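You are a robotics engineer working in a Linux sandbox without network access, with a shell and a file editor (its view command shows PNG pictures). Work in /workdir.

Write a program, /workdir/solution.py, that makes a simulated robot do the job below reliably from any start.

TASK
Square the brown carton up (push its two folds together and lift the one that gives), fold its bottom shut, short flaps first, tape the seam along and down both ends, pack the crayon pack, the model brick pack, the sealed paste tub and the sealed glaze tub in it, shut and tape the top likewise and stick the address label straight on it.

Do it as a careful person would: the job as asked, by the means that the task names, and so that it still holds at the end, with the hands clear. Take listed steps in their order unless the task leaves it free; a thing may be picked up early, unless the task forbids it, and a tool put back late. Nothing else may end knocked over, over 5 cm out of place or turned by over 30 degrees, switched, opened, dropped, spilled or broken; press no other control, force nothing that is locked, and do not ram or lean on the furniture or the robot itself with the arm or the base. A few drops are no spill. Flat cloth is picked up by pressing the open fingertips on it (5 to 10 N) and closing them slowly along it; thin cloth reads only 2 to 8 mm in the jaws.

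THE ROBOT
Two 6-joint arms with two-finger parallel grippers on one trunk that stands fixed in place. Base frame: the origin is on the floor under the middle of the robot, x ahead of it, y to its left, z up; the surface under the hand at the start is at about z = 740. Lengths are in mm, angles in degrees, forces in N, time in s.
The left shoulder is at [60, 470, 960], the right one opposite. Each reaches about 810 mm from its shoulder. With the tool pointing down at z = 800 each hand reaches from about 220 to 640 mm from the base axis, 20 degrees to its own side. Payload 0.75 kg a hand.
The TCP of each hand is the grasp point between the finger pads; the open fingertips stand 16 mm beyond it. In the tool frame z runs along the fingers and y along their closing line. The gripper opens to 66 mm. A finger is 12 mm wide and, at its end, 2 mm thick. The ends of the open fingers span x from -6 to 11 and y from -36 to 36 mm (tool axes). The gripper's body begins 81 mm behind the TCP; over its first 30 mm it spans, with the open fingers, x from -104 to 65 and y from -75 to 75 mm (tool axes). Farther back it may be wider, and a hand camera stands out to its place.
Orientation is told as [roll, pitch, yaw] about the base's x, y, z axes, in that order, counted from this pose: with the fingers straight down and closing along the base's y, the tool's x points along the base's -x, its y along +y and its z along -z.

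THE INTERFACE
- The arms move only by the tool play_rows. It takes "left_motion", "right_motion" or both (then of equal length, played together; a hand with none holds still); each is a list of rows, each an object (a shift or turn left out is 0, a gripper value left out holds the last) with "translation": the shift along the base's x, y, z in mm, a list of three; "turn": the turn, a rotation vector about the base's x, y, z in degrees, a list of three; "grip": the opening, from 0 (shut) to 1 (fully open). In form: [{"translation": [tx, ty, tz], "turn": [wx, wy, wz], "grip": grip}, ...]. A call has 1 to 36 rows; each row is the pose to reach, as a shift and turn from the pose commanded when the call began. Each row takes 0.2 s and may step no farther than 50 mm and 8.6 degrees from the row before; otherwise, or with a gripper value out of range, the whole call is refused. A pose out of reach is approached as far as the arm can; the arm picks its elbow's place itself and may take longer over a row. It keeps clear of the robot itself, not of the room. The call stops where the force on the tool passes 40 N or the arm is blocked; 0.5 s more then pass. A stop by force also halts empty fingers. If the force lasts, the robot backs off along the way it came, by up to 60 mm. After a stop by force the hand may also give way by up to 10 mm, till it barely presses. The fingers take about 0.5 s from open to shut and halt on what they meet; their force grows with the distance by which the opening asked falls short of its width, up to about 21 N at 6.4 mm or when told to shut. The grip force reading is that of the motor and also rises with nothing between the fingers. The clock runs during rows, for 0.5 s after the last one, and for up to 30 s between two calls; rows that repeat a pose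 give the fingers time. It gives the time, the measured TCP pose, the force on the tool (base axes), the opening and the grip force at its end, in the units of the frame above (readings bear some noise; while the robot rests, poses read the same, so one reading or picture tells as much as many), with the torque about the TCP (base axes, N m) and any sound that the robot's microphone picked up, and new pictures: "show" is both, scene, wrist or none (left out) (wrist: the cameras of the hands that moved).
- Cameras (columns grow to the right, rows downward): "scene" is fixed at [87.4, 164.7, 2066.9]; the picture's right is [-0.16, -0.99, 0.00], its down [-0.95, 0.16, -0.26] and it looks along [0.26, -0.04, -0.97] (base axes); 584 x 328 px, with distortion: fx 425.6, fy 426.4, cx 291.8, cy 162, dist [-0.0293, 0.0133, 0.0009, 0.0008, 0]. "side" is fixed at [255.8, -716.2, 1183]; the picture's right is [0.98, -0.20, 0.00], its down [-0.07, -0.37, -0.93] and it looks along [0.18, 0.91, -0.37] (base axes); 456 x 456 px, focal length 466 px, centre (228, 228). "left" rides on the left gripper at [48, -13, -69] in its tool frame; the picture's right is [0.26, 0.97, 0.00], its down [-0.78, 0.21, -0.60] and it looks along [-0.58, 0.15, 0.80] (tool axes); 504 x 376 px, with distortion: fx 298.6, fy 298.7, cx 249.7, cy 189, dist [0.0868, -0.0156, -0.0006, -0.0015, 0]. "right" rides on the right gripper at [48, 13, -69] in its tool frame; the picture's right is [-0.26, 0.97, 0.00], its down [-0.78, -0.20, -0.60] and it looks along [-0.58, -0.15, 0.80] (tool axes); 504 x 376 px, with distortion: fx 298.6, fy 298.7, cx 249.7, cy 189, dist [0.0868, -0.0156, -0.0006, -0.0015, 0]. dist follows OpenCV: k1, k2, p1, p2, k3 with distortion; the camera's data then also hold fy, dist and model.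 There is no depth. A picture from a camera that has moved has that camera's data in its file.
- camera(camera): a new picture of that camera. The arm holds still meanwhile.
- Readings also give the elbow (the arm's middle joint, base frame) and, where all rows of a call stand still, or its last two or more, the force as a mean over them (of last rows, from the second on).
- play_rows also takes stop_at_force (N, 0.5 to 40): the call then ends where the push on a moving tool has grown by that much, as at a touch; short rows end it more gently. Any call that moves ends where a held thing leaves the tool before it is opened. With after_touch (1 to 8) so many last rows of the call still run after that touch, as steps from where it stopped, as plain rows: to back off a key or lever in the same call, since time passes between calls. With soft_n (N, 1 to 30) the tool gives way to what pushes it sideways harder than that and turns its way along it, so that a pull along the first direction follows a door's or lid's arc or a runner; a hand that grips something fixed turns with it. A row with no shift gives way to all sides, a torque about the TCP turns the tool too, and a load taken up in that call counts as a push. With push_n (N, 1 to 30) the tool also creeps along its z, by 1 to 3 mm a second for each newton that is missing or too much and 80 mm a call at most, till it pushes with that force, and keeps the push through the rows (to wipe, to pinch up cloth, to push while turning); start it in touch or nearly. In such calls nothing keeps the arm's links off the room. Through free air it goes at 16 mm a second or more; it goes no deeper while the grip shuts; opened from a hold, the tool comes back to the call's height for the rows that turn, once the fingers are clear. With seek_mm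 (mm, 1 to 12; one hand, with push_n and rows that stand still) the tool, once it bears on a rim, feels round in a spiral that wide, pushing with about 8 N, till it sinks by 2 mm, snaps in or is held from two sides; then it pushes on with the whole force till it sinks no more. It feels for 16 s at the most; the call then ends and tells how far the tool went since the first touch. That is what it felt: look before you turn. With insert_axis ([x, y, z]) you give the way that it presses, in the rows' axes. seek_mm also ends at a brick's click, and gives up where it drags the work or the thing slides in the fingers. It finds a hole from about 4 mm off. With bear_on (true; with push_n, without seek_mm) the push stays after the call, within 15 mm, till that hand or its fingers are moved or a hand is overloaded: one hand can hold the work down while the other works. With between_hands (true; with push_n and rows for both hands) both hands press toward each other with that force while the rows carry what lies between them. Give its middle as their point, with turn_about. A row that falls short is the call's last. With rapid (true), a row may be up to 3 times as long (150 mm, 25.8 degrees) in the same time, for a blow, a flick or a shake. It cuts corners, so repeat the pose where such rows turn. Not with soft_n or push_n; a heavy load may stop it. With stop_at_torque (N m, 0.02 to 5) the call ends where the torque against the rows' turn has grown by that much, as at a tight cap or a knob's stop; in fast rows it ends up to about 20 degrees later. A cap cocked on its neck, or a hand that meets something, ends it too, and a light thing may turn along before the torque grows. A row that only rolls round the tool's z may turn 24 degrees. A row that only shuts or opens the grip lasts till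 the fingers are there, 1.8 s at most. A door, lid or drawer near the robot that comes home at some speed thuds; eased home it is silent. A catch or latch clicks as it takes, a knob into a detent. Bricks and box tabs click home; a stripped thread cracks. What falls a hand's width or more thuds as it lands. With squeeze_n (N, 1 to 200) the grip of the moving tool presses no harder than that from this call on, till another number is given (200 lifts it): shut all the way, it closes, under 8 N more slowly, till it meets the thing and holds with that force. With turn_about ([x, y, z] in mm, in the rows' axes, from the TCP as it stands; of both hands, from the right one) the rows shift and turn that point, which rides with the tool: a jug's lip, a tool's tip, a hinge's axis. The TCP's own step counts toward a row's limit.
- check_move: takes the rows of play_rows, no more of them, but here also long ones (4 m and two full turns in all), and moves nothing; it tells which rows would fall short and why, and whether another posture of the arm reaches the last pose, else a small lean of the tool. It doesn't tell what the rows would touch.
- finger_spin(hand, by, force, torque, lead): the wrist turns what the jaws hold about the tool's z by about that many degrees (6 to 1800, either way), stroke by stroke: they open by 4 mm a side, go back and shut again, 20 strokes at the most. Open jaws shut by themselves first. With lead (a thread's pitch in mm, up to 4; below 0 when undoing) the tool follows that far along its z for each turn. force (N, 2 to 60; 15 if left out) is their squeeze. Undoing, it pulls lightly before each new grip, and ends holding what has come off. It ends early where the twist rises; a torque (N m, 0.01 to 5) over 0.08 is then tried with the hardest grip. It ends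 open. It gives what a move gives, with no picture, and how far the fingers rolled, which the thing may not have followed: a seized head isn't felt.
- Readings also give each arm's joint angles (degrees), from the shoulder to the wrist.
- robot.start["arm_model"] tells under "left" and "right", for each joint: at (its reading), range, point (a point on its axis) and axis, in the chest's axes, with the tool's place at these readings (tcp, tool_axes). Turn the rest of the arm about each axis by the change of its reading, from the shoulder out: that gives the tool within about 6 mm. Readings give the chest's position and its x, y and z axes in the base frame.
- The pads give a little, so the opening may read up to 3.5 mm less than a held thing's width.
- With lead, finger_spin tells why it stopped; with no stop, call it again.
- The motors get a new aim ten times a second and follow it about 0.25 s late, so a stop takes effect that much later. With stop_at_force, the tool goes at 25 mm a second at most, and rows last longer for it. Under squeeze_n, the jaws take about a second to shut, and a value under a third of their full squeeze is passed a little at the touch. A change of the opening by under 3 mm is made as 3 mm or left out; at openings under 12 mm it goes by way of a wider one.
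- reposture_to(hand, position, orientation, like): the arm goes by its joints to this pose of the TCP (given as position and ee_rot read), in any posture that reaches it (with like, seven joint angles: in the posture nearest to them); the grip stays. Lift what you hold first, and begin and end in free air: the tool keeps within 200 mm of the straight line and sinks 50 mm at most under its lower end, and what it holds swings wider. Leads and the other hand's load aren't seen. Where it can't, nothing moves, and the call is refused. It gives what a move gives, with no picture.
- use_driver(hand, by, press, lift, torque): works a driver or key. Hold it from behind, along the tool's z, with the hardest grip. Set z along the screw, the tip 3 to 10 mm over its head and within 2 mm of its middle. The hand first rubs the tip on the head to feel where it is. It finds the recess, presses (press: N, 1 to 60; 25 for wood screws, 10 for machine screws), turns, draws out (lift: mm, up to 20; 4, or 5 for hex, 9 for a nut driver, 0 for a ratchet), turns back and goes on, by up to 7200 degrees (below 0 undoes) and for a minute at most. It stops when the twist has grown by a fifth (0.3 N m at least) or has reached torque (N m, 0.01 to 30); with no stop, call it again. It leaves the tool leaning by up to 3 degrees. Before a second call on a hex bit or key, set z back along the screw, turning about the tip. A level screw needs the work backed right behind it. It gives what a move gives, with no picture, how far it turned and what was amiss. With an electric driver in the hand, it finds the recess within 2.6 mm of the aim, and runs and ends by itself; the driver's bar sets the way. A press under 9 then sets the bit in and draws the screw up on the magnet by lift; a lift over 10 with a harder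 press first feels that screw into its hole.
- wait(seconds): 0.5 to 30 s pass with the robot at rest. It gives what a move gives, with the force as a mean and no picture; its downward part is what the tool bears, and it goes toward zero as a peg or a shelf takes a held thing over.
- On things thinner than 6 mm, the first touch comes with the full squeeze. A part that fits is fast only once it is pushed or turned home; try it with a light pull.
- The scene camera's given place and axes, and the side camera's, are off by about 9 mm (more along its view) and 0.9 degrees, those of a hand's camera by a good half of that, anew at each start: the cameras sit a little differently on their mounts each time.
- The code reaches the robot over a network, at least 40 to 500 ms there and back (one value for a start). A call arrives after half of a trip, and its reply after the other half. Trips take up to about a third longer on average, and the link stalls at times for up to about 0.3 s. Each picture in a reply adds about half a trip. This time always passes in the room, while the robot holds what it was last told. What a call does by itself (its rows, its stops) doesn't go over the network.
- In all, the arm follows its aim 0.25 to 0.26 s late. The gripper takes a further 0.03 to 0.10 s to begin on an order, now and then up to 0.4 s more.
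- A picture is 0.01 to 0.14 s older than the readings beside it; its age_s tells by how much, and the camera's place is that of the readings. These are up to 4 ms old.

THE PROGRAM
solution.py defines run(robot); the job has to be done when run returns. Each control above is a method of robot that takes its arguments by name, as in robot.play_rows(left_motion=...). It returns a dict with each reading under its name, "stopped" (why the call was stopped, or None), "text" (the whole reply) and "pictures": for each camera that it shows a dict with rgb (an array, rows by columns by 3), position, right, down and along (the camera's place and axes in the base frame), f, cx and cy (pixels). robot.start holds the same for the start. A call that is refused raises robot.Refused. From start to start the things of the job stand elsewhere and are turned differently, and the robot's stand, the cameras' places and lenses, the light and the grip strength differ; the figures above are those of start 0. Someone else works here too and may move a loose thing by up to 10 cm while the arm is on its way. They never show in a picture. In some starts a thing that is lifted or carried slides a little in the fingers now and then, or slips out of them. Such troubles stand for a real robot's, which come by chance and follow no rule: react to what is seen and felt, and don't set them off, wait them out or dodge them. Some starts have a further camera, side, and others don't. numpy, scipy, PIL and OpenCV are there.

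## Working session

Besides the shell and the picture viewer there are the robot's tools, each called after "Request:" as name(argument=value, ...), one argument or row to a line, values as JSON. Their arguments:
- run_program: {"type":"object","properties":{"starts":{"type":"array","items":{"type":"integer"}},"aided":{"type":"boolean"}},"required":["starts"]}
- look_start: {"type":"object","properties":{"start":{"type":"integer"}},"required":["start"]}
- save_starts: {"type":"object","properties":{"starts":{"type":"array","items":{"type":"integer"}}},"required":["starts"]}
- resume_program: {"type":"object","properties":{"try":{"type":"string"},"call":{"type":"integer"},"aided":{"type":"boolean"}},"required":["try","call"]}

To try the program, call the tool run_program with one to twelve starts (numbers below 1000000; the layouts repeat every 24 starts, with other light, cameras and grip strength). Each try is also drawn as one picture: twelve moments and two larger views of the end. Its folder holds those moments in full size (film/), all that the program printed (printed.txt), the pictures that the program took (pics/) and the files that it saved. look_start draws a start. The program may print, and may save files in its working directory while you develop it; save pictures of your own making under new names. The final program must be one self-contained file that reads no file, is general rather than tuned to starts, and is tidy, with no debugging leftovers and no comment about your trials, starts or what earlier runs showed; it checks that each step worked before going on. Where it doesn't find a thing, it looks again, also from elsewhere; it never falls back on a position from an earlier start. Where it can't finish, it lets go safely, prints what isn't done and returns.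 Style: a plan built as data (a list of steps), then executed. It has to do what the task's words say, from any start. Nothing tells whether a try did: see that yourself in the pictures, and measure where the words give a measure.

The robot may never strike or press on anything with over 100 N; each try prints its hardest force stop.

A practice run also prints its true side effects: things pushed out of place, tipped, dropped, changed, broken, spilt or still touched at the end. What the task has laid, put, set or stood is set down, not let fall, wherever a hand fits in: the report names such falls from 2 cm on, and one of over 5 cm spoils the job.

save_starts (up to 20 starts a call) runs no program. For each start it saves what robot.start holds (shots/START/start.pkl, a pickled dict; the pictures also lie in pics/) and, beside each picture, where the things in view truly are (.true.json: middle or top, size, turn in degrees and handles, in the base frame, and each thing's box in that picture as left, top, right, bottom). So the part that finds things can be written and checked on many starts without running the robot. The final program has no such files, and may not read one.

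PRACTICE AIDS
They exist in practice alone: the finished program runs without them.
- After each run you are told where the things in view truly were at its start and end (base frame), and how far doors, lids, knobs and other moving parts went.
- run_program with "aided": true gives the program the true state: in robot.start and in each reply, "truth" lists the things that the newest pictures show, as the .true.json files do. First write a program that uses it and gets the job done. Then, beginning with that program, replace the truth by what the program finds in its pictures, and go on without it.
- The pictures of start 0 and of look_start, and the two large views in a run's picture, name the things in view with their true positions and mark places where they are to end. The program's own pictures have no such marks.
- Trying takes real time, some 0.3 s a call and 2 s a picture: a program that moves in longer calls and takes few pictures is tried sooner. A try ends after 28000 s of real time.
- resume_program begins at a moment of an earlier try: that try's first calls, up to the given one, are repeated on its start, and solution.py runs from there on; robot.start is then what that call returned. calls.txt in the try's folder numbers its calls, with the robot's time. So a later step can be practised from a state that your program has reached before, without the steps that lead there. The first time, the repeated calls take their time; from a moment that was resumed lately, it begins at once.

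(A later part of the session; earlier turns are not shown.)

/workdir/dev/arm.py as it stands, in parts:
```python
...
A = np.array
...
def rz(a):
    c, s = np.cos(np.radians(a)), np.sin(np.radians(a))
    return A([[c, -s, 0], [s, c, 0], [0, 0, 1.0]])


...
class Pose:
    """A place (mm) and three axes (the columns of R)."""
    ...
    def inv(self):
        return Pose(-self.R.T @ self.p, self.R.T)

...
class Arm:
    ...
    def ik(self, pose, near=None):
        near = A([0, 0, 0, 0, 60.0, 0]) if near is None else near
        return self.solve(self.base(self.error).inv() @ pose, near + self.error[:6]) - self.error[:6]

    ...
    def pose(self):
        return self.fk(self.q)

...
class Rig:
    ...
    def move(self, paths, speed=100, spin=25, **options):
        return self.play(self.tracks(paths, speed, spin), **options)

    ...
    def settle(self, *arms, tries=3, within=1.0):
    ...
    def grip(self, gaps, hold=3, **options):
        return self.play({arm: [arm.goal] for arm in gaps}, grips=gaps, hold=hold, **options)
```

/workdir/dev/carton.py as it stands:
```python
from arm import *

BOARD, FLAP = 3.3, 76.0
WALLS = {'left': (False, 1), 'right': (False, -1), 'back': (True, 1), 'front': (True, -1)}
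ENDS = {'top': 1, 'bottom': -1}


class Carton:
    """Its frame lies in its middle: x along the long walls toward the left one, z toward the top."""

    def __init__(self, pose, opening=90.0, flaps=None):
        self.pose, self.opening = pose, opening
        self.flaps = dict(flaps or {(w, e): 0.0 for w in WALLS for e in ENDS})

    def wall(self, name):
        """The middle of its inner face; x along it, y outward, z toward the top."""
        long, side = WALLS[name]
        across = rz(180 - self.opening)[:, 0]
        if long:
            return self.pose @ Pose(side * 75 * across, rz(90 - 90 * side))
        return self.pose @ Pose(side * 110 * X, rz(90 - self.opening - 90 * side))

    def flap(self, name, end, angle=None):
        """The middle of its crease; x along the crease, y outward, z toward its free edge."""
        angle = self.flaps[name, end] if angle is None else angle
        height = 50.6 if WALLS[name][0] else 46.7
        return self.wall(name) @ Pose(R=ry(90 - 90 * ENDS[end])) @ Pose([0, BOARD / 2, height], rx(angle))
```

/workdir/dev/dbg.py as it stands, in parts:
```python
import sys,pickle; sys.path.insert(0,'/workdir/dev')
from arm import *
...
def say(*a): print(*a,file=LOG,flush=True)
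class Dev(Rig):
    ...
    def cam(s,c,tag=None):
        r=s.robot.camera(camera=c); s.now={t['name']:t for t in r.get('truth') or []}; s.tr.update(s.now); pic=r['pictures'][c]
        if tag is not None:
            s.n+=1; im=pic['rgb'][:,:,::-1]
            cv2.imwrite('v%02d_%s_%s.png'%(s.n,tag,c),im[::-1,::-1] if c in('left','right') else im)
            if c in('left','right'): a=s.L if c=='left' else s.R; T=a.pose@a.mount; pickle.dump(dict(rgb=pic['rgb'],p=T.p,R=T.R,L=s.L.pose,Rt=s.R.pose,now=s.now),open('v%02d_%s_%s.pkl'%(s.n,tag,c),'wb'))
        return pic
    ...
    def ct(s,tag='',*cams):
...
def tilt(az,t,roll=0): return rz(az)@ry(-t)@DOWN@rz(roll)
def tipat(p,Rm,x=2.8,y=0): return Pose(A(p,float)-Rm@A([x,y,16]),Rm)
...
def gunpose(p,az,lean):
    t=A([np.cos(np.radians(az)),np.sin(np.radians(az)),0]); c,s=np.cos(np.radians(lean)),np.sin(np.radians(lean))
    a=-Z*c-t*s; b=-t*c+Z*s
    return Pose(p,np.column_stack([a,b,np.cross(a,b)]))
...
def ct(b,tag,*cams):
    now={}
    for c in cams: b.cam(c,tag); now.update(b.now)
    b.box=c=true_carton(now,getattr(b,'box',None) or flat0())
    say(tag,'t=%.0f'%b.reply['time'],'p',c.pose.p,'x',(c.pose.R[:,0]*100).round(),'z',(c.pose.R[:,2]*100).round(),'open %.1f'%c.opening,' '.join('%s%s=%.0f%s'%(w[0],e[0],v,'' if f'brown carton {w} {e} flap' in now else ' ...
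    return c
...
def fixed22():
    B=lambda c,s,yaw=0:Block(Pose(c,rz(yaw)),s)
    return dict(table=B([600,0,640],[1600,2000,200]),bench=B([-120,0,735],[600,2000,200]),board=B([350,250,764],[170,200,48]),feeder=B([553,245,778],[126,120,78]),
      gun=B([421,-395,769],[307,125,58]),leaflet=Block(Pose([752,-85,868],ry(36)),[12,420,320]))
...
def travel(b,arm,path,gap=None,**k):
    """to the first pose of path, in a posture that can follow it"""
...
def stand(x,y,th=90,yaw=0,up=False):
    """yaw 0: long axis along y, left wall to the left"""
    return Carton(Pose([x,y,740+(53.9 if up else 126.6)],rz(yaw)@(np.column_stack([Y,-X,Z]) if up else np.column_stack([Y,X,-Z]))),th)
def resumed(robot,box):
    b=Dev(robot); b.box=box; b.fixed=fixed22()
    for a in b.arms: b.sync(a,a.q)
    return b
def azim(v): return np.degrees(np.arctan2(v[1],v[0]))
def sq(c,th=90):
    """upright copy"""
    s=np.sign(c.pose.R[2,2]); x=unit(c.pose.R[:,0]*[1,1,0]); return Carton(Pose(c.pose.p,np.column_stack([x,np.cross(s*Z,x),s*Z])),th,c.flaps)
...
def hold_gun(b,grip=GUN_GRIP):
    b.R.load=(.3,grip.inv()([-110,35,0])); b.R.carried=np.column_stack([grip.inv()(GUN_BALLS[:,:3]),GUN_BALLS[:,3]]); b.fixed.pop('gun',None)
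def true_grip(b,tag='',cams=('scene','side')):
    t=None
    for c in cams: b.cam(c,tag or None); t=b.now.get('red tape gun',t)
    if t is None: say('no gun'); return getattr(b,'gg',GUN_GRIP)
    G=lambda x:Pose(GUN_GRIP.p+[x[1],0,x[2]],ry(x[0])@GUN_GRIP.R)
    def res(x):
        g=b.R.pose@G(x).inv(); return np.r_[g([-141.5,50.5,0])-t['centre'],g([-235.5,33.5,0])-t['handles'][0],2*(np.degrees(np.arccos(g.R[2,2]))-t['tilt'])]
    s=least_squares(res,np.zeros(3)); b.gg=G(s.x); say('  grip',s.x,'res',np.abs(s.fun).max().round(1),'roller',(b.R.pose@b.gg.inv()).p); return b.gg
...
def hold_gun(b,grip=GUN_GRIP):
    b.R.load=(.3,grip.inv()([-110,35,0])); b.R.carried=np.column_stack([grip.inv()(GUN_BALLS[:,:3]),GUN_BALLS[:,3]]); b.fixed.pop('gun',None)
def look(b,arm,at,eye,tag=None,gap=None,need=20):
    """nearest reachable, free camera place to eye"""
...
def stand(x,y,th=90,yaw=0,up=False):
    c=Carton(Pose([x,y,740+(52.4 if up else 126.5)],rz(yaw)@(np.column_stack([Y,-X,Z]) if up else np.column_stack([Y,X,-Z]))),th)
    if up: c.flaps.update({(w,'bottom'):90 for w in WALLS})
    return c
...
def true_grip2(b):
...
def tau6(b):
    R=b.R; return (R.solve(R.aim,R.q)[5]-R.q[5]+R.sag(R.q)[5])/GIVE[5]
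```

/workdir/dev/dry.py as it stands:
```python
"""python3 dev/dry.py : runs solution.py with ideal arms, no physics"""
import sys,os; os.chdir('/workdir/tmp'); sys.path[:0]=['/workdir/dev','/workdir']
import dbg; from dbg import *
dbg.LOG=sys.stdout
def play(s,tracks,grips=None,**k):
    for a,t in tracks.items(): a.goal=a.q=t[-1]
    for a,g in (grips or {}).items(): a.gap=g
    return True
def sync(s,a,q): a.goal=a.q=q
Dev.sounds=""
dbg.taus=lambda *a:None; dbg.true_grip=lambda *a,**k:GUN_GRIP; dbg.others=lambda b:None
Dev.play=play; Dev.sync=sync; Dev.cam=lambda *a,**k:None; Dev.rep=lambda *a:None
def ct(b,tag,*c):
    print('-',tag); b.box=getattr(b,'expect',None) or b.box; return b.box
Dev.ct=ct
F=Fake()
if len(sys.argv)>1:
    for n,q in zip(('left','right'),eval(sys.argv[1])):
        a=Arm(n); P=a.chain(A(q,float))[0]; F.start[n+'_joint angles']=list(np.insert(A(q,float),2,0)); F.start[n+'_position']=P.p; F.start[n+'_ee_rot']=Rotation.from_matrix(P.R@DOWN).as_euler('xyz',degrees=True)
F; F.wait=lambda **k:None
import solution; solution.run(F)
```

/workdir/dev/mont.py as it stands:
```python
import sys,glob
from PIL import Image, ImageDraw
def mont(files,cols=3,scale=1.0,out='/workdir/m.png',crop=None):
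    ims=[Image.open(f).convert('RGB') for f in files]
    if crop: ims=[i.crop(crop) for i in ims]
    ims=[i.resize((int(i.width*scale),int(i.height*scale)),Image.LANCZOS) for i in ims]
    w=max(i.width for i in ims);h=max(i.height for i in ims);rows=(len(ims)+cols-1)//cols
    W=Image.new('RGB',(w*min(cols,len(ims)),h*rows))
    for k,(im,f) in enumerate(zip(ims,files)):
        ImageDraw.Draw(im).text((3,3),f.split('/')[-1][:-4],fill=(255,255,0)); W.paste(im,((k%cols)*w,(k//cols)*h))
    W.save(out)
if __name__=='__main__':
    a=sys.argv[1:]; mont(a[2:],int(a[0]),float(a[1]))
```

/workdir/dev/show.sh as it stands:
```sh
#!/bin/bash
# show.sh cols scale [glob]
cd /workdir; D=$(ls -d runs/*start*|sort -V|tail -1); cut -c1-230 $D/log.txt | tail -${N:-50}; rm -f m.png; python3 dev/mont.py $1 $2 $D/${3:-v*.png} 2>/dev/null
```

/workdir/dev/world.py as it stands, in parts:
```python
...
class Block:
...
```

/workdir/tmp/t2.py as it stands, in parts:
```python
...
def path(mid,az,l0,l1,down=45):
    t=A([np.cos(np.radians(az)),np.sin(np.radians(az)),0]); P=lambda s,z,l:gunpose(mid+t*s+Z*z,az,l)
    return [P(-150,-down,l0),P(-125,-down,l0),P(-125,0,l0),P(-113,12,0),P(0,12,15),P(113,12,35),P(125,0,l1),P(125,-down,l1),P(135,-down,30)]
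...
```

Request:
resume_program(
  try="060_start22",
  call=820,
  aided=true,
)

```text
start 22: the program ran to its end; ended at 1385 s after 52 calls; force stops 0; side effects: carton back top is still touched; carton front top is still touched; tape gun is still touched; picture: runs/061_start22/film.png
truly, at the start (base frame, mm): crayon pack middle [305.0, 290.0, 758.0], turned -90.0 degrees; brown carton inside top [350.0, -10.0, 818.0], turned -90.0 degrees; model brick pack middle [395.0, 200.0, 765.0], turned -90.0 degrees; sealed paste tub middle [395.0, 310.0, 768.0], turned -90.0 degrees; sealed glaze tub middle [305.0, 182.0, 767.0], turned -90.0 degrees; address label middle [529.0, 245.0, 815.0], turned -90.0 degrees; label feeder middle [555.0, 245.0, 777.0], turned -90.0 degrees; brown carton left bottom flap middle [310.0, 25.0, 748.0], turned to 0.0 degrees (shut 90.0, open 0.0); brown carton front bottom flap middle [306.0, -10.0, 742.0], turned to 0.0 degrees (shut 90.0, open 0.0); brown carton left wall middle [395.0, 25.0, 748.0], turned to 2.0 degrees (shut 90.0, open 0.0); order parts board middle [350.0, 250.0, 744.0], turned -90.0 degrees; brown carton back wall middle [395.0, -160.0, 751.0], turned to 178.0 degrees (shut 90.0, open 0.0); brown carton back bottom flap middle [306.0, -160.0, 751.0], turned to 0.0 degrees (shut 90.0, open 0.0); brown carton left top flap middle [480.0, 25.0, 748.0], turned to 0.0 degrees (shut 90.0, open 0.0); brown carton front top flap middle [484.0, -10.0, 742.0], turned to 0.0 degrees (shut 90.0, open 0.0); brown carton right bottom flap middle [310.0, -195.0, 744.0], turned to -0.0 degrees (shut 90.0, open 0.0)
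truly, at the end (base frame, mm): brown carton middle [488.0, -99.0, 792.0], turned -67.0 degrees; crayon pack middle [305.0, 288.0, 758.0], turned -91.0 degrees; address label middle [529.0, 245.0, 815.0], turned -90.0 degrees; brown carton left top flap middle [386.0, -60.0, 838.0], turned to 90.9 degrees (shut 90.0, open 0.0); red tape gun middle [440.0, -191.0, 997.0], turned 165.0 degrees; brown carton back top flap middle [379.0, -139.0, 843.0], turned to 90.3 degrees (shut 90.0, open 0.0); brown carton left wall middle [372.0, -24.0, 792.0], turned to 92.4 degrees (shut 90.0, open 0.0); brown carton front top flap middle [453.0, -115.0, 843.0], turned to 90.4 degrees (shut 90.0, open 0.0); brown carton back wall middle [344.0, -154.0, 792.0], turned to 87.6 degrees (shut 90.0, open 0.0); brown carton right top flap middle [447.0, -194.0, 837.0], turned to 93.5 degrees (shut 90.0, open 0.0); brown carton front bottom flap middle [453.0, -115.0, 742.0], turned to 90.0 degrees (shut 90.0, open 0.0); brown carton right wall middle [460.0, -230.0, 792.0], turned to 92.4 degrees (shut 90.0, open 0.0); order parts board middle [350.0, 250.0, 744.0], turned -90.0 degrees; carton leaflet middle [755.0, -85.0, 873.0], turned -90.0 degrees; label feeder middle [555.0, 245.0, 777.0], turned -90.0 degrees
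truly, parts that move: brown carton left bottom flap turns from 90 (shut) to 0 (open) degrees: 0 at the start, 0 to 89.7 on the way, 89.7 at the end; brown carton front bottom flap turns from 90 (shut) to 0 (open) degrees: 0 at the start, 0 to 90 on the way, 90 at the end; brown carton left wall turns from 90 (shut) to 0 (open) degrees: 2 at the start, 2 to 92.4 on the way, 92.4 at the end; brown carton back wall turns from 90 (shut) to 0 (open) degrees: 178 at the start, 87.6 to 178 on the way, 87.6 at the end; brown carton back bottom flap turns from 90 (shut) to 0 (open) degrees: 0 at the start, 0 to 0 on the way, 0 at the end; brown carton left top flap turns from 90 (shut) to 0 (open) degrees: 0 at the start, 0 to 91 on the way, 90.9 at the end; brown carton front top flap turns from 90 (shut) to 0 (open) degrees: 0 at the start, 0 to 90.4 on the way, 90.4 at the end; brown carton right bottom flap turns from 90 (shut) to 0 (open) degrees: -0 at the start, -0 to -0 on the way, -0 at the end
```

```bash
cd /workdir; dev/show.sh 2 0.8 | grep -v "grip \["
```

```text
start t=1332 p [ 415.9 -126.9  792.3] x [-40.  92.  -0.] z [ -0.   0. 100.] open 92.4 lt=91 lb=90 rt=94 rb=90? bt=90 bb=90? ft=90 fb=90? rms 0.3
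near s -138 n 2 z -56 | -139 -58 pry -1 gap 21.9 tau 0.07 
touch s -127 n 5 z -53 | -128 -56 pry -1 gap 21.9 tau 0.03 
on2 s -126 n 4 z -53 | -127 -55 pry -1 gap 21.9 tau 0.19 
on4 s -126 n 4 z -52 | -128 -56 pry -1 gap 21.9 tau 0.35 
on5 s -126 n 4 z -52 | -127 -56 pry -1 gap 21.9 tau 0.45 
on6 s -126 n 4 z -52 | -127 -56 pry -1 gap 21.9 tau 0.53  rip
z-46 s -124 n 3 z -46 | -127 -52 pry -2 gap 21.9 tau 0.65  snap, rip
z-36 s -125 n 2 z -36 | -128 -42 pry -2 gap 21.9 tau 0.61 
z-26 s -125 n 2 z -27 | -127 -33 pry -2 gap 21.9 tau 0.59 
z-16 s -125 n 2 z -15 | -127 -23 pry -2 gap 21.9 tau 0.46 
z-6 s -126 n 2 z -8 | -127 -16 pry -2 gap 21.9 tau 0.55  rip
z2 s -126 n 3 z -2 | -126 -9 pry -2 gap 21.9 tau 0.56 
e30 s -113 n 0 z 16 | -115 8 pry -2 gap 21.9 tau 0.01  rip
e60 s -104 n -1 z 19 | -107 13 pry -2 gap 21.9 tau -0.02 
e90 s -101 n -3 z 13 | -103 11 pry -1 gap 21.9 tau -0.36 
s-100 s -98 n -1 z 11 | -99 11 pry -0 gap 21.9 tau -0.69 
s-80 s -79 n -2 z 11 | -79 11 pry 0 gap 21.9 tau -0.52  rip
s-60 s -57 n -1 z 11 | -57 11 pry 0 gap 21.9 tau -0.30  rip, rip
s-40 s -36 n -2 z 11 | -35 12 pry 0 gap 21.9 tau -0.26  rip
s-20 s -16 n -3 z 11 | -17 11 pry -0 gap 21.9 tau -0.23  rip
```

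```bash
cd /workdir; python3 - <<'EOF'
import cv2,glob,numpy as np
D='runs/061_start22/'
a=cv2.imread(glob.glob(D+'v*top_side.png')[0])[230:440,110:340]; a=cv2.resize(a,None,fx=2.6,fy=2.6,interpolation=cv2.INTER_CUBIC)
cv2.imwrite('m.png',a)
EOF
```

```text
(no output)
```

View /workdir/m.png

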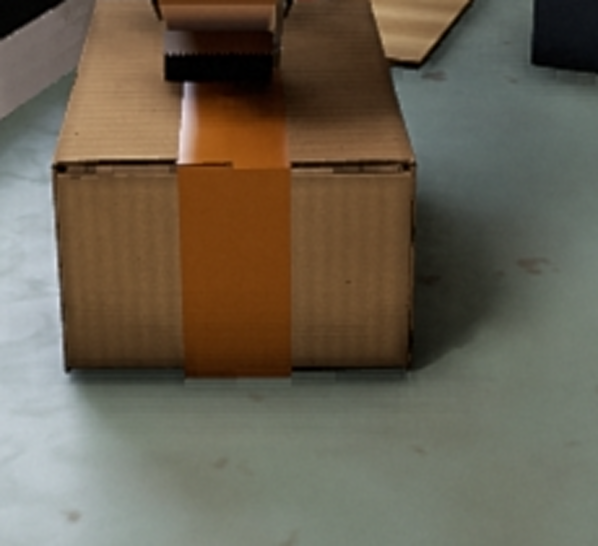

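```bash
cd /workdir
cat > solution.py <<'EOF'
import sys; sys.path.insert(0,'/workdir/dev')
from dbg import *
def run(robot):
    b=Dev(robot); b.box=stand(416,-127,90,24,True); b.fixed=fixed22(); L,R=b.arms; b.fixed['board']=Block(Pose([350,250,744]),[170,200,8]); b.box.flaps.update({('back','top'):90,('front','top'):90,('left','top'):90,('right','top'):90})
    hold_gun(b); c=sq(b.ct('start','scene','side')); az=azim(c.pose.R[:,0]); t=c.pose.R[:,0]; n=np.cross(t,Z); mid=c.pose.p+Z*52.3
    g=true_grip(b); R.point=g.inv().p; P=lambda s,z,l:gunpose(mid+t*s+Z*z,az,l)@g; W=125.3; b.gx=np.zeros(4)
    R.force=-Z*12; b.sync(R,R.ik(P(-16,12,0),R.q)); L.force=-Z*20; b.sync(L,L.q)
    H2=lambda z,back=0:tipat(mid+t*55+n*56+Z*z,tilt(-106,62,0),7.7)@Pose([0,0,-back])
    def st(tag):
        s=b.sounds; gg,x=true_grip2(b) if hasattr(robot,'camera') else (g,0); p=(R.pose@g.inv()).p-mid; G=R.pose@gg.inv(); k=G.p-mid
        say(tag,'s %.0f n %.0f z %.0f | %.0f %.0f lean %.0f'%(p@t,p@n,p[2],k@t,k[2],np.degrees(np.arctan2(-G.R[:,0]@t,-G.R[2,0]))),'pry %.0f gap %.1f tau %.2f'%(b.gx[3],R.gap,tau6(b) if hasattr(robot,'camera') else 0),s.replace('heard: ',' ')); return p@t
    b.move({L:L.target+(Z*40+t*10)},speed=40,forces={L:0*Z}); b.fixed['lane']=Block(Pose(mid+t*250+Z*60,rz(az)),[400,70,320])
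    b.travel(L,[H2(25,70),H2(0)],gap=0); del b.fixed['lane']; b.move({L:H2(12)}); b.settle(L); b.move({L:H2(0)},speed=20,forces={L:-Z*20}); b.ct('held2','side'); st('wait')
    for s,l,f in((20,8,12),(60,15,12),(90,28,11),(106,35,10)): b.move({R:P(s,12,l)},speed=25,forces={R:t*1-Z*f}); st('s%d'%s)
    for s in range(114,135,4):
        b.move({R:P(s,12,36)},speed=15)
        if st('edge')>=118: break
    for z,l,F in((3,45,-t*3-Z*3),(-8,55,-t*8),(-22,58,-t*9),(-40,58,-t*9),(-58,58,-t*9)): b.move({R:P(W,z,l)},speed=20,forces={R:F}); st('z%d'%z)
    b.ct('down','side','scene')
    for l in (52,47,42,37,32):
        b.move({R:P(W,-58,l)},speed=20,spin=8,forces={R:-t*7}); s=b.sounds; st('l%d'%l)
        if 'snap' in s: break
    b.move({R:P(W+20,-55,l)},speed=30,forces={R:0*t}); st('off')
    b.move({L:H2(25,60)},speed=40,forces={L:0*Z}); b.travel(L,tipat([480,420,950],tilt(-30,10,0)))
    b.move({R:[P(W+15,30,30),P(0,80,0)]},speed=60); st('clear'); R.point=A([2.8,0,16])
    G=Pose([562.5,-445.5,769])@g; b.travel(R,[G+[0,0,80],G+[0,0,5]]); b.move({R:G+[0,0,20]},speed=50); b.move({R:G},speed=20); R.load=None; R.carried=np.zeros((0,4)); b.grip({R:50}); b.move({R:R.target+[0,0,110]}); b.fixed['gun']=fixed22()['gun']
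    w=mid+t*113.3-Z*25; b.look(L,w,w+t*130+n*20+Z*125,"wall",gap=66); b.ct('taped','side','scene')
EOF
python3 dev/dry.py "[[57,47,59,2,54,-13],[25,20,100,60,-30,-20]]" | tail -2; tail -1 runs/061_start22/calls.txt
```

```text
   off [0. 0. 0. 0. 0. 0.]
- taped
872 1384.6 s camera
```

Request:
resume_program(
  try="061_start22",
  call=872,
  aided=true,
)

```text
start 22: the program ran to its end; ended at 1496 s after 73 calls; force stops 0; side effects: none; picture: runs/062_start22/film.png
truly, at the start (base frame, mm): crayon pack middle [305.0, 290.0, 758.0], turned -90.0 degrees; brown carton inside top [350.0, -10.0, 818.0], turned -90.0 degrees; model brick pack middle [395.0, 200.0, 765.0], turned -90.0 degrees; sealed paste tub middle [395.0, 310.0, 768.0], turned -90.0 degrees; sealed glaze tub middle [305.0, 182.0, 767.0], turned -90.0 degrees; address label middle [529.0, 245.0, 815.0], turned -90.0 degrees; label feeder middle [555.0, 245.0, 777.0], turned -90.0 degrees; brown carton left bottom flap middle [310.0, 25.0, 748.0], turned to 0.0 degrees (shut 90.0, open 0.0); brown carton front bottom flap middle [306.0, -10.0, 742.0], turned to 0.0 degrees (shut 90.0, open 0.0); brown carton left wall middle [395.0, 25.0, 748.0], turned to 2.0 degrees (shut 90.0, open 0.0); order parts board middle [350.0, 250.0, 744.0], turned -90.0 degrees; brown carton back wall middle [395.0, -160.0, 751.0], turned to 178.0 degrees (shut 90.0, open 0.0); brown carton back bottom flap middle [306.0, -160.0, 751.0], turned to 0.0 degrees (shut 90.0, open 0.0); brown carton left top flap middle [480.0, 25.0, 748.0], turned to 0.0 degrees (shut 90.0, open 0.0); brown carton front top flap middle [484.0, -10.0, 742.0], turned to 0.0 degrees (shut 90.0, open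 0.0); brown carton right bottom flap middle [310.0, -195.0, 744.0], turned to -0.0 degrees (shut 90.0, open 0.0)
truly, at the end (base frame, mm): brown carton middle [492.0, -107.0, 792.0], turned -65.0 degrees; crayon pack middle [305.0, 288.0, 758.0], turned -91.0 degrees; address label middle [529.0, 245.0, 815.0], turned -90.0 degrees; red tape gun middle [423.0, -395.0, 769.0], turned 1.0 degrees; brown carton left wall middle [374.0, -35.0, 792.0], turned to 92.3 degrees (shut 90.0, open 0.0); brown carton left top flap middle [389.0, -71.0, 839.0], turned to 90.5 degrees (shut 90.0, open 0.0); brown carton left bottom flap middle [389.0, -71.0, 745.0], turned to 89.7 degrees (shut 90.0, open 0.0); brown carton front top flap middle [458.0, -123.0, 843.0], turned to 90.4 degrees (shut 90.0, open 0.0); brown carton right wall middle [469.0, -238.0, 792.0], turned to 92.3 degrees (shut 90.0, open 0.0); brown carton back top flap middle [385.0, -150.0, 843.0], turned to 89.9 degrees (shut 90.0, open 0.0); brown carton right top flap middle [454.0, -203.0, 837.0], turned to 93.5 degrees (shut 90.0, open 0.0); brown carton back wall middle [351.0, -166.0, 792.0], turned to 87.7 degrees (shut 90.0, open 0.0); order parts board middle [350.0, 250.0, 744.0], turned -90.0 degrees; brown carton front bottom flap middle [458.0, -123.0, 742.0], turned to 90.0 degrees (shut 90.0, open 0.0); folded t-shirt middle [420.0, -663.0, 771.0], turned -89.0 degrees; folded t-shirt middle [429.0, -658.0, 750.0], turned -91.0 degrees
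truly, parts that move: brown carton left bottom flap turns from 90 (shut) to 0 (open) degrees: 0 at the start, 0 to 89.7 on the way, 89.7 at the end; brown carton front bottom flap turns from 90 (shut) to 0 (open) degrees: 0 at the start, 0 to 90.1 on the way, 90 at the end; brown carton left wall turns from 90 (shut) to 0 (open) degrees: 2 at the start, 2 to 92.4 on the way, 92.3 at the end; brown carton back wall turns from 90 (shut) to 0 (open) degrees: 178 at the start, 87.6 to 178 on the way, 87.7 at the end; brown carton back bottom flap turns from 90 (shut) to 0 (open) degrees: 0 at the start, 0 to 0 on the way, 0 at the end; brown carton left top flap turns from 90 (shut) to 0 (open) degrees: 0 at the start, 0 to 90.9 on the way, 90.5 at the end; brown carton front top flap turns from 90 (shut) to 0 (open) degrees: 0 at the start, 0 to 90.4 on the way, 90.4 at the end; brown carton right bottom flap turns from 90 (shut) to 0 (open) degrees: -0 at the start, -0 to -0 on the way, -0 at the end
```

```bash
cd /workdir; dev/show.sh 2 0.8 | grep -v "grip \[\|off \[\|travel" | cut -c1-100;  tail -1 runs/062_start22/calls.txt; python3 - <<'EOF'
import cv2,glob,numpy as np
D='runs/062_start22/'
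a=cv2.imread(glob.glob(D+'v*taped_side.png')[0])[200:420,110:340]; a=cv2.resize(a,None,fx=1.8,fy=1.8,interpolation=cv2.INTER_CUBIC)
b=cv2.imread(glob.glob(D+'v*wall_left.png')[0]); b=cv2.resize(b,None,fx=a.shape[0]/b.shape[0],fy=a.shape[0]/b.shape[0])
cv2.imwrite('m.png',np.hstack([a,b[:a.shape[0]]]))
EOF
```

```text
start t=1385 p [ 416.1 -126.9  792.3] x [-40.  92.  -0.] z [ -0.   0. 100.] open 92.4 lt=91 lb=90? r
!! STOP stopped in row 12 (left hand): the arm was blocked (hand on the other arm); the commanded po
held2 t=1411 p [ 416.2 -126.8  792.5] x [-40.  92.  -0.] z [  0.   0. 100.] open 92.4 lt=90 lb=90? r
wait s -26 n 4 z 11 | -23 12 lean -3 pry 1 gap 21.9 tau -0.14 
s20 s 18 n -1 z 11 | 19 11 lean 8 pry 0 gap 21.9 tau -0.04  rip, rip, rip
s60 s 59 n 0 z 11 | 59 11 lean 14 pry 0 gap 21.9 tau 0.15  rip, rip
s90 s 91 n -0 z 10 | 89 11 lean 27 pry -1 gap 21.9 tau 0.46  rip, rip
s106 s 111 n -0 z 9 | 108 12 lean 34 pry -1 gap 21.9 tau 0.49 
edge s 129 n -8 z -4 | 127 -2 lean 32 pry -1 gap 21.9 tau 0.05 
z3 s 126 n -3 z -6 | 124 -5 lean 44 pry -1 gap 21.9 tau -0.51 
z-8 s 118 n 1 z -2 | 125 -9 lean 54 pry 3 gap 22.3 tau -0.82  rip
z-22 s 118 n 2 z -3 | 126 -11 lean 59 pry 3 gap 22.3 tau -0.45 
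z-40 s 117 n 3 z -9 | 122 -13 lean 64 pry 2 gap 22.1 tau 0.11 
z-58 s 115 n 3 z -16 | 115 -13 lean 69 pry -1 gap 21.9 tau 0.52 
down t=1441 p [ 421.3 -136.4  792.4] x [-42.  91.   0.] z [  0.   0. 100.] open 92.4 lt=91 lb=90? rt
l52 s 116 n 2 z -14 | 115 -12 lean 62 pry -1 gap 21.9 tau 0.65 
l47 s 116 n 3 z -13 | 115 -10 lean 57 pry -1 gap 21.9 tau 0.64 
l42 s 116 n 4 z -12 | 115 -9 lean 52 pry -1 gap 21.9 tau 0.53 
l37 s 117 n 5 z -11 | 115 -8 lean 47 pry -1 gap 21.9 tau 0.48 
l32 s 117 n 7 z -11 | 114 -6 lean 42 pry -2 gap 21.9 tau 0.46 
off s 136 n 3 z -24 | 114 -7 lean 48 pry -8 gap 23.5 tau 1.29 
clear s 2 n -0 z 76 | 2 77 lean -0 pry -0 gap 21.9 tau -0.12  snap
  look cost 0
taped t=1495 p [ 421.5 -136.6  792.4] x [-42.  91.  -0.] z [ -0.  -0. 100.] open 92.3 lt=90 lb=90 rt
945 1495.6 s camera
```

View /workdir/m.png

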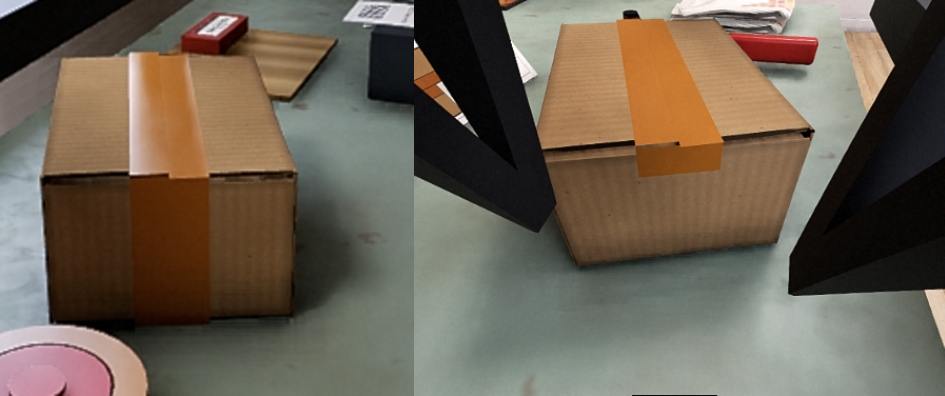

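```bash
cd /workdir
cat > solution.py <<'EOF'
import sys; sys.path.insert(0,'/workdir/dev')
from dbg import *
def run(robot):
    b=resumed(robot,stand(421,-137,90,25,True)); L,R=b.arms; b.box.flaps.update({('back','top'):90,('front','top'):90,('left','top'):90,('right','top'):90})
    b.fixed['gun']=Block(Pose([423,-395,769]),[307,125,58]); o=A([564,-443,775])
    b.look(R,o,o+[-5,5,125],'top',gap=66,need=8); say(b.now.get('red tape gun'))
    b.look(R,o,o+[30,60,105],'front',gap=66,need=8)
    b.look(R,o,o+[20,-80,90],'back',gap=66,need=8)
    o=A([505,245,815]); b.look(L,o,o+[-110,-10,70],'label',gap=66,need=8); say(b.now)
    b.look(L,o,o+[-60,120,40],'label',gap=66,need=8)
EOF
python3 dev/dry.py "[[50,24,102,16,35,-53],[8,12,118,5,58,-169]]" | grep -v "off \["
```

```text
  look cost 31
  travel r 2 [  2.  59.  41.   6. 106.  -4.] [  2.  59.  41.   6. 106.  -4.] clear 18 gun
None
  look cost 39
  travel r 2 [ 3. 42. 72.  8. 66. 88.] [ 3. 42. 72.  8. 66. 88.] clear 8 gun
  look cost 0
  travel r 2 [  -4.   43.   76.   10.   63. -122.] [  -4.   43.   76.   10.   63. -122.] clear 18 gun
  look cost 0
  travel l 1 [ 35.  22. 105. -24.  42.  40.] [ 35.  22. 105. -24.  42.  40.] clear 27 feeder
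{}
  look cost 8
  travel l 2 [  10.   23.  115. -119.  -29.   59.] [  10.   23.  115. -119.  -29.   59.] clear 9 feeder
```

Request:
resume_program(
  try="062_start22",
  call=945,
  aided=true,
)

```text
start 22: the program ran to its end; ended at 1549 s after 27 calls; force stops 0; side effects: none; picture: runs/063_start22/film.png
truly, at the start (base frame, mm): crayon pack middle [305.0, 290.0, 758.0], turned -90.0 degrees; brown carton inside top [350.0, -10.0, 818.0], turned -90.0 degrees; model brick pack middle [395.0, 200.0, 765.0], turned -90.0 degrees; sealed paste tub middle [395.0, 310.0, 768.0], turned -90.0 degrees; sealed glaze tub middle [305.0, 182.0, 767.0], turned -90.0 degrees; address label middle [529.0, 245.0, 815.0], turned -90.0 degrees; label feeder middle [555.0, 245.0, 777.0], turned -90.0 degrees; brown carton left bottom flap middle [310.0, 25.0, 748.0], turned to 0.0 degrees (shut 90.0, open 0.0); brown carton front bottom flap middle [306.0, -10.0, 742.0], turned to 0.0 degrees (shut 90.0, open 0.0); brown carton left wall middle [395.0, 25.0, 748.0], turned to 2.0 degrees (shut 90.0, open 0.0); order parts board middle [350.0, 250.0, 744.0], turned -90.0 degrees; brown carton back wall middle [395.0, -160.0, 751.0], turned to 178.0 degrees (shut 90.0, open 0.0); brown carton back bottom flap middle [306.0, -160.0, 751.0], turned to 0.0 degrees (shut 90.0, open 0.0); brown carton left top flap middle [480.0, 25.0, 748.0], turned to 0.0 degrees (shut 90.0, open 0.0); brown carton front top flap middle [484.0, -10.0, 742.0], turned to 0.0 degrees (shut 90.0, open 0.0); brown carton right bottom flap middle [310.0, -195.0, 744.0], turned to -0.0 degrees (shut 90.0, open 0.0)
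truly, at the end (base frame, mm): brown carton middle [492.0, -107.0, 792.0], turned -65.0 degrees; crayon pack middle [305.0, 288.0, 758.0], turned -91.0 degrees; address label middle [529.0, 245.0, 815.0], turned -90.0 degrees; label feeder middle [555.0, 245.0, 777.0], turned -90.0 degrees; red tape gun middle [423.0, -395.0, 769.0], turned 1.0 degrees; order parts board middle [350.0, 250.0, 744.0], turned -90.0 degrees; folded t-shirt middle [429.0, -658.0, 750.0], turned -91.0 degrees; folded t-shirt middle [420.0, -663.0, 771.0], turned -89.0 degrees; brown carton right wall middle [469.0, -238.0, 792.0], turned to 92.3 degrees (shut 90.0, open 0.0); brown carton right top flap middle [454.0, -203.0, 837.0], turned to 93.5 degrees (shut 90.0, open 0.0); brown carton right bottom flap middle [454.0, -203.0, 745.0], turned to 89.7 degrees (shut 90.0, open 0.0); brown carton left wall middle [374.0, -35.0, 792.0], turned to 92.3 degrees (shut 90.0, open 0.0); brown carton front top flap middle [458.0, -123.0, 843.0], turned to 90.4 degrees (shut 90.0, open 0.0); brown carton front bottom flap middle [458.0, -123.0, 742.0], turned to 90.0 degrees (shut 90.0, open 0.0); brown carton back top flap middle [385.0, -150.0, 843.0], turned to 89.9 degrees (shut 90.0, open 0.0); brown carton back wall middle [351.0, -166.0, 792.0], turned to 87.7 degrees (shut 90.0, open 0.0)
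truly, parts that move: brown carton left bottom flap turns from 90 (shut) to 0 (open) degrees: 0 at the start, 0 to 0 on the way, 0 at the end; brown carton front bottom flap turns from 90 (shut) to 0 (open) degrees: 0 at the start, 0 to 90.1 on the way, 90 at the end; brown carton left wall turns from 90 (shut) to 0 (open) degrees: 2 at the start, 2 to 92.4 on the way, 92.3 at the end; brown carton back wall turns from 90 (shut) to 0 (open) degrees: 178 at the start, 87.6 to 178 on the way, 87.7 at the end; brown carton back bottom flap turns from 90 (shut) to 0 (open) degrees: 0 at the start, 0 to 0 on the way, 0 at the end; brown carton left top flap turns from 90 (shut) to 0 (open) degrees: 0 at the start, 0 to 90.9 on the way, 90.5 at the end; brown carton front top flap turns from 90 (shut) to 0 (open) degrees: 0 at the start, 0 to 90.4 on the way, 90.4 at the end; brown carton right bottom flap turns from 90 (shut) to 0 (open) degrees: -0 at the start, -0 to 89.7 on the way, 89.7 at the end
```

```bash
cd /workdir; python3 - <<'EOF'
import cv2,glob,numpy as np
D='runs/063_start22/'
ims=[cv2.resize(cv2.imread(f)[70:310,130:390],None,fx=1.8,fy=1.8,interpolation=cv2.INTER_CUBIC) for f in sorted(glob.glob(D+'v*_right.png'))]
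ims=[(255*(i/255.)**.6).astype(np.uint8) for i in ims]
l=np.hstack([cv2.imread(f) for f in sorted(glob.glob(D+'v*_left.png'))]); top=np.hstack(ims); l=np.pad(l,((0,0),(0,top.shape[1]-l.shape[1]),(0,0)))
cv2.imwrite('m.png',np.vstack([top,l]))
EOF
grep -o "'address label[^}]*}" runs/063_start22/log.txt | head -1;  grep -o "'label feeder[^}]*}" runs/063_start22/log.txt | head -1; grep "red tape" runs/063_start22/log.txt | head -1 | cut -c1-300
```

```text
'address label': {'name': 'address label', 'centre': [529.0, 245.0, 815.0], 'size': [76.0, 114.0, 0.0], 'yaw': -90.0, 'tilt': 0, 'foot_top_z': [814.0, 816.0]}
'label feeder': {'name': 'label feeder', 'centre': [555.0, 245.0, 777.0], 'size': [120.0, 118.0, 75.0], 'yaw': -90.0, 'tilt': 0, 'foot_top_z': [740.0, 815.0]}
{'name': 'red tape gun', 'centre': [423.0, -395.0, 769.0], 'size': [307.0, 125.0, 58.0], 'yaw': 1.0, 'tilt': 0, 'foot_top_z': [740.0, 798.0], 'handles': [[330.0, -413.0, 769.0]]}
```

View /workdir/m.png

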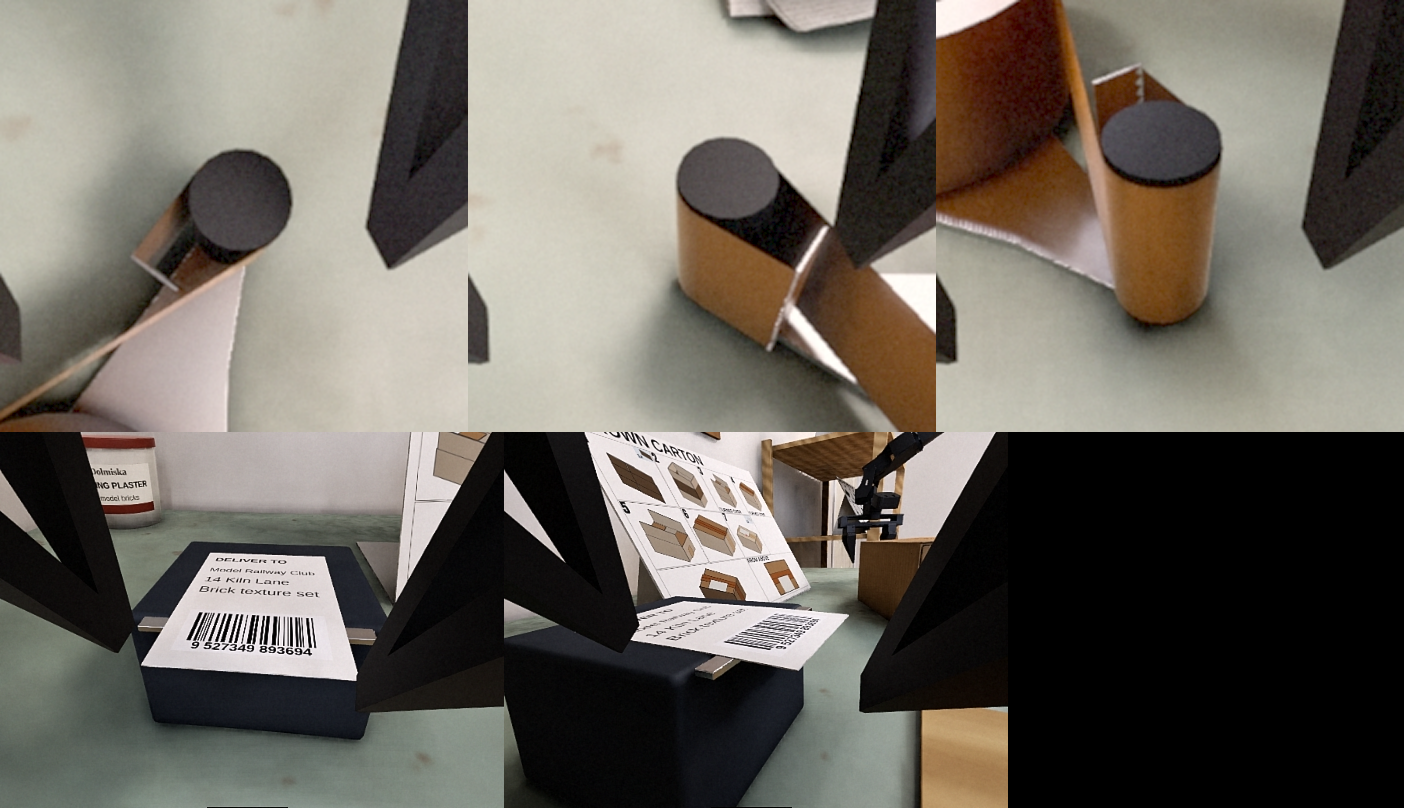

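```bash
cd /workdir; grep -v "travel\|off \[" runs/050_start22/log.txt | sed 's/ z \[.*//; s/gap.*//; s/  */ /g' | awk '/^ /{printf "%s", $0; next}{printf "\n%s", $0}' | cut -c1-230; grep -A3 "^down\|^z-40" runs/062_start22/log.txt | cut -c1-200 | head -0; awk '$2>1424 && $2<1441' runs/062_start22/calls.txt | tr '\n' ';'
```

```text
start t=487 p [ 422.1 -117.4 866.5] x [-34. 94. -0.] grip [-9.5 1.7 2.4] res 1.5 roller [ 438.6 -166.4 930.1]
s105 t=512 p [ 420.1 -115.3 866.4] x [-34. 94. -0.] grip [-8.8 1.4 1.2] res 1.2 roller [384.8 -20.6 928.3] r [ 364.6 69.4 1093.2] err [ 4.2 -2.1 -1.3] dq [-0.4 0.2 -0.3 0.5 -0.1 0.4] F [0.8, -1.2, 2.4]  heard: rip, rip, rip, riphe
e0 t=516 p [ 420. -115.3 866.4] x [-34. 94. 0.] grip [-8.6 1.4 1.3] res 1.5 roller [380.7 -13.5 928.1] r [ 351.4 102.6 1074.4] err [ 3. -2.1 -1.4] dq [-0.3 0. -0. 0.3 -0.2 0.5] F [-1.5, -12.0, -2.6]  
e45 t=520 p [ 419.9 -115.4 866.4] x [-34. 94. 0.] grip [-9. 0.9 1.3] res 1.5 roller [382.4 -10.1 927. ] r [ 341.8 131.5 1046.3] err [ 4.3 -3.1 -2.8] dq [-0.4 -0.3 1.1 -0.2 0.2 -0.3] F [1.6, 9.1, -2.9]  
e90 t=524 p [ 420. -115.3 866.4] x [-34. 94. 0.] grip [-8.6 0.8 1.4] res 1.6 roller [378.7 -5.3 925.5] r [ 334.1 150.8 1023.6] err [ 3.1 -1.7 4.2] dq [-0.3 -0.2 -0.4 0.2 -0.1 -1.6] F [-2.6, -16.2, -3.1]  
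d25 t=526 p [ 424.5 -125.3 866.4] x [-33. 94. -0.] grip [-9.1 0.5 1.6] res 1.8 roller [380. -6.1 887.9] r [334.8 150.7 985.3] err [ 3.7 -1.9 -9.1] dq [-0.4 0.6 0.3 0.3 0. -0.6] F [1.1, 6.2, -7.4]  
d75 t=530 p [ 425.2 -128.2 866.4] x [-32. 95. 0.] grip [-9. 0.4 1.1] res 2.1 roller [380.3 -5.8 844.6] r [336.2 149.5 944.8] err [ 5.1 -3. 0.4] dq [-0.5 -0.3 0.3 0.3 0. -0.4] F [-2.4, -16.0, -1.9]   look cost 31
!! STOP stopped in row 4 (right hand): the force on the tool passed its limit at 40 N (the readings are from after the stop); the commanded pose is now the measured one
l62 t=540 p [ 426.2 -130.9 866.4] x [-32. 95. -0.] grip [-9.4 0.6 1.2] res 1.7 roller [377.4 -8.9 816.7] r [337.8 143.5 922.8] err [ 0.3 -0.3 -1. ] dq [-0. 0.1 -0.2 0.4 -0. 0.3] F [-0.7, -4.6, -4.2]  
!! STOP stopped in row 4 (right hand): the force on the tool passed its limit at 40 N (the readings are from after the stop); the commanded pose is now the measured one
l56 t=544 p [ 426.2 -130.9 866.4] x [-32. 95. -0.] grip [-8.9 0.5 1.4] res 1.6 roller [370.7 -11. 796.1] r [336.9 139.1 907.5] err [ 0.1 0.1 -0.1] dq [-0. 0. -0.2 0.4 0. 0.4] F [-0.4, 0.9, -4.4]  heard: snap
!! STOP stopped in row 3 (right hand): the force on the tool passed its limit at 40 N (the readings are from after the stop); the commanded pose is now the measured one
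up t=550 p [ 426.2 -130.9 866.4] x [-32. 95. -0.] grip [-8.9 0.3 1.2] res 1.5 roller [358.3 29.1 814.4] r [328. 159.5 949.6] err [-0.1 -0.1 -0.8] dq [-0. -0. -0. 0.4 0. 0.2] F [-0.4, -12.0, -3.4]  
!! STOP stopped in row 3 (right hand): the force on the tool passed its limit at 40 N (the readings are from after the stop); the commanded pose is now the measured one
!! STOP stopped in row 3 (right hand): the force on the tool passed its limit at 40 N (the readings are from after the stop); the commanded pose is now the measured one
!! STOP stopped in row 3 (right hand): the force on the tool passed its limit at 40 N (the readings are from after the stop); the commanded pose is now the measured one
!! STOP stopped in row 3 (right hand): the force on the tool passed its limit at 40 N (the readings are from after the stop); the commanded pose is now the measured one
900 1426.0 s play_rows;901 1426.1 s camera;902 1428.0 s play_rows;903 1428.1 s camera;904 1431.3 s play_rows;905 1431.4 s camera;906 1434.6 s play_rows;907 1434.7 s camera;908 1437.0 s play_rows;909 1437.1 s camera;910 1439.1 s play_rows;911 1439.2 s camera;
```

```bash
cd /workdir
cat > solution.py <<'EOF'
import sys; sys.path.insert(0,'/workdir/dev')
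from dbg import *
def run(robot):
    b=Dev(robot); b.box=stand(416,-127,90,24,True); b.fixed=fixed22(); L,R=b.arms; b.fixed['board']=Block(Pose([350,250,744]),[170,200,8]); b.box.flaps.update({('back','top'):90,('front','top'):90,('left','top'):90,('right','top'):90})
    hold_gun(b); c=sq(b.ct('start','scene','side')); az=azim(c.pose.R[:,0]); t=c.pose.R[:,0]; n=np.cross(t,Z); mid=c.pose.p+Z*52.3
    g=true_grip(b); R.point=g.inv().p; P=lambda s,z,l:gunpose(mid+t*s+Z*z,az,l)@g; W=125.3; b.gx=np.zeros(4)
    R.force=-Z*8; b.sync(R,R.ik(P(-16,12,0),R.q))
    def st(tag):
        s=b.sounds; gg,x=true_grip2(b) if hasattr(robot,'camera') else (g,0); p=(R.pose@g.inv()).p-mid; G=R.pose@gg.inv(); k=G.p-mid
        say(tag,'s %.0f n %.0f z %.1f | %.0f %.1f lean %.0f'%(p@t,p@n,p[2],k@t,k[2],np.degrees(np.arctan2(-G.R[:,0]@t,-G.R[2,0]))),'pry %.0f gap %.1f tau %.2f'%(b.gx[3],R.gap,tau6(b) if hasattr(robot,'camera') else 0),s.replace('heard: ',' ')); return p@t
    s=-16
    for l in(-8,-16,-22,-28,-34,-40,-46,-52,-58,-64):
        s+=7; b.move({R:P(s,12,l)},speed=20,spin=10,forces={R:-Z*min(8,720/(-185*np.sin(np.radians(l))+33))}); st('s%d l%d'%(s,l))
        if l in(-28,-46): b.cam('left','l%d'%l)
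    b.move({R:P(s,40,l)},forces={R:0*Z}); st('up'); b.cam('side','up')
EOF
python3 dev/dry.py "[[57,47,59,2,54,-13],[25,20,100,60,-30,-20]]" | tail -1
```

```text
up s 54 n 0 z 40.0 | 54 40.0 lean -64 pry 0 gap 66.0 tau 0.00 
```

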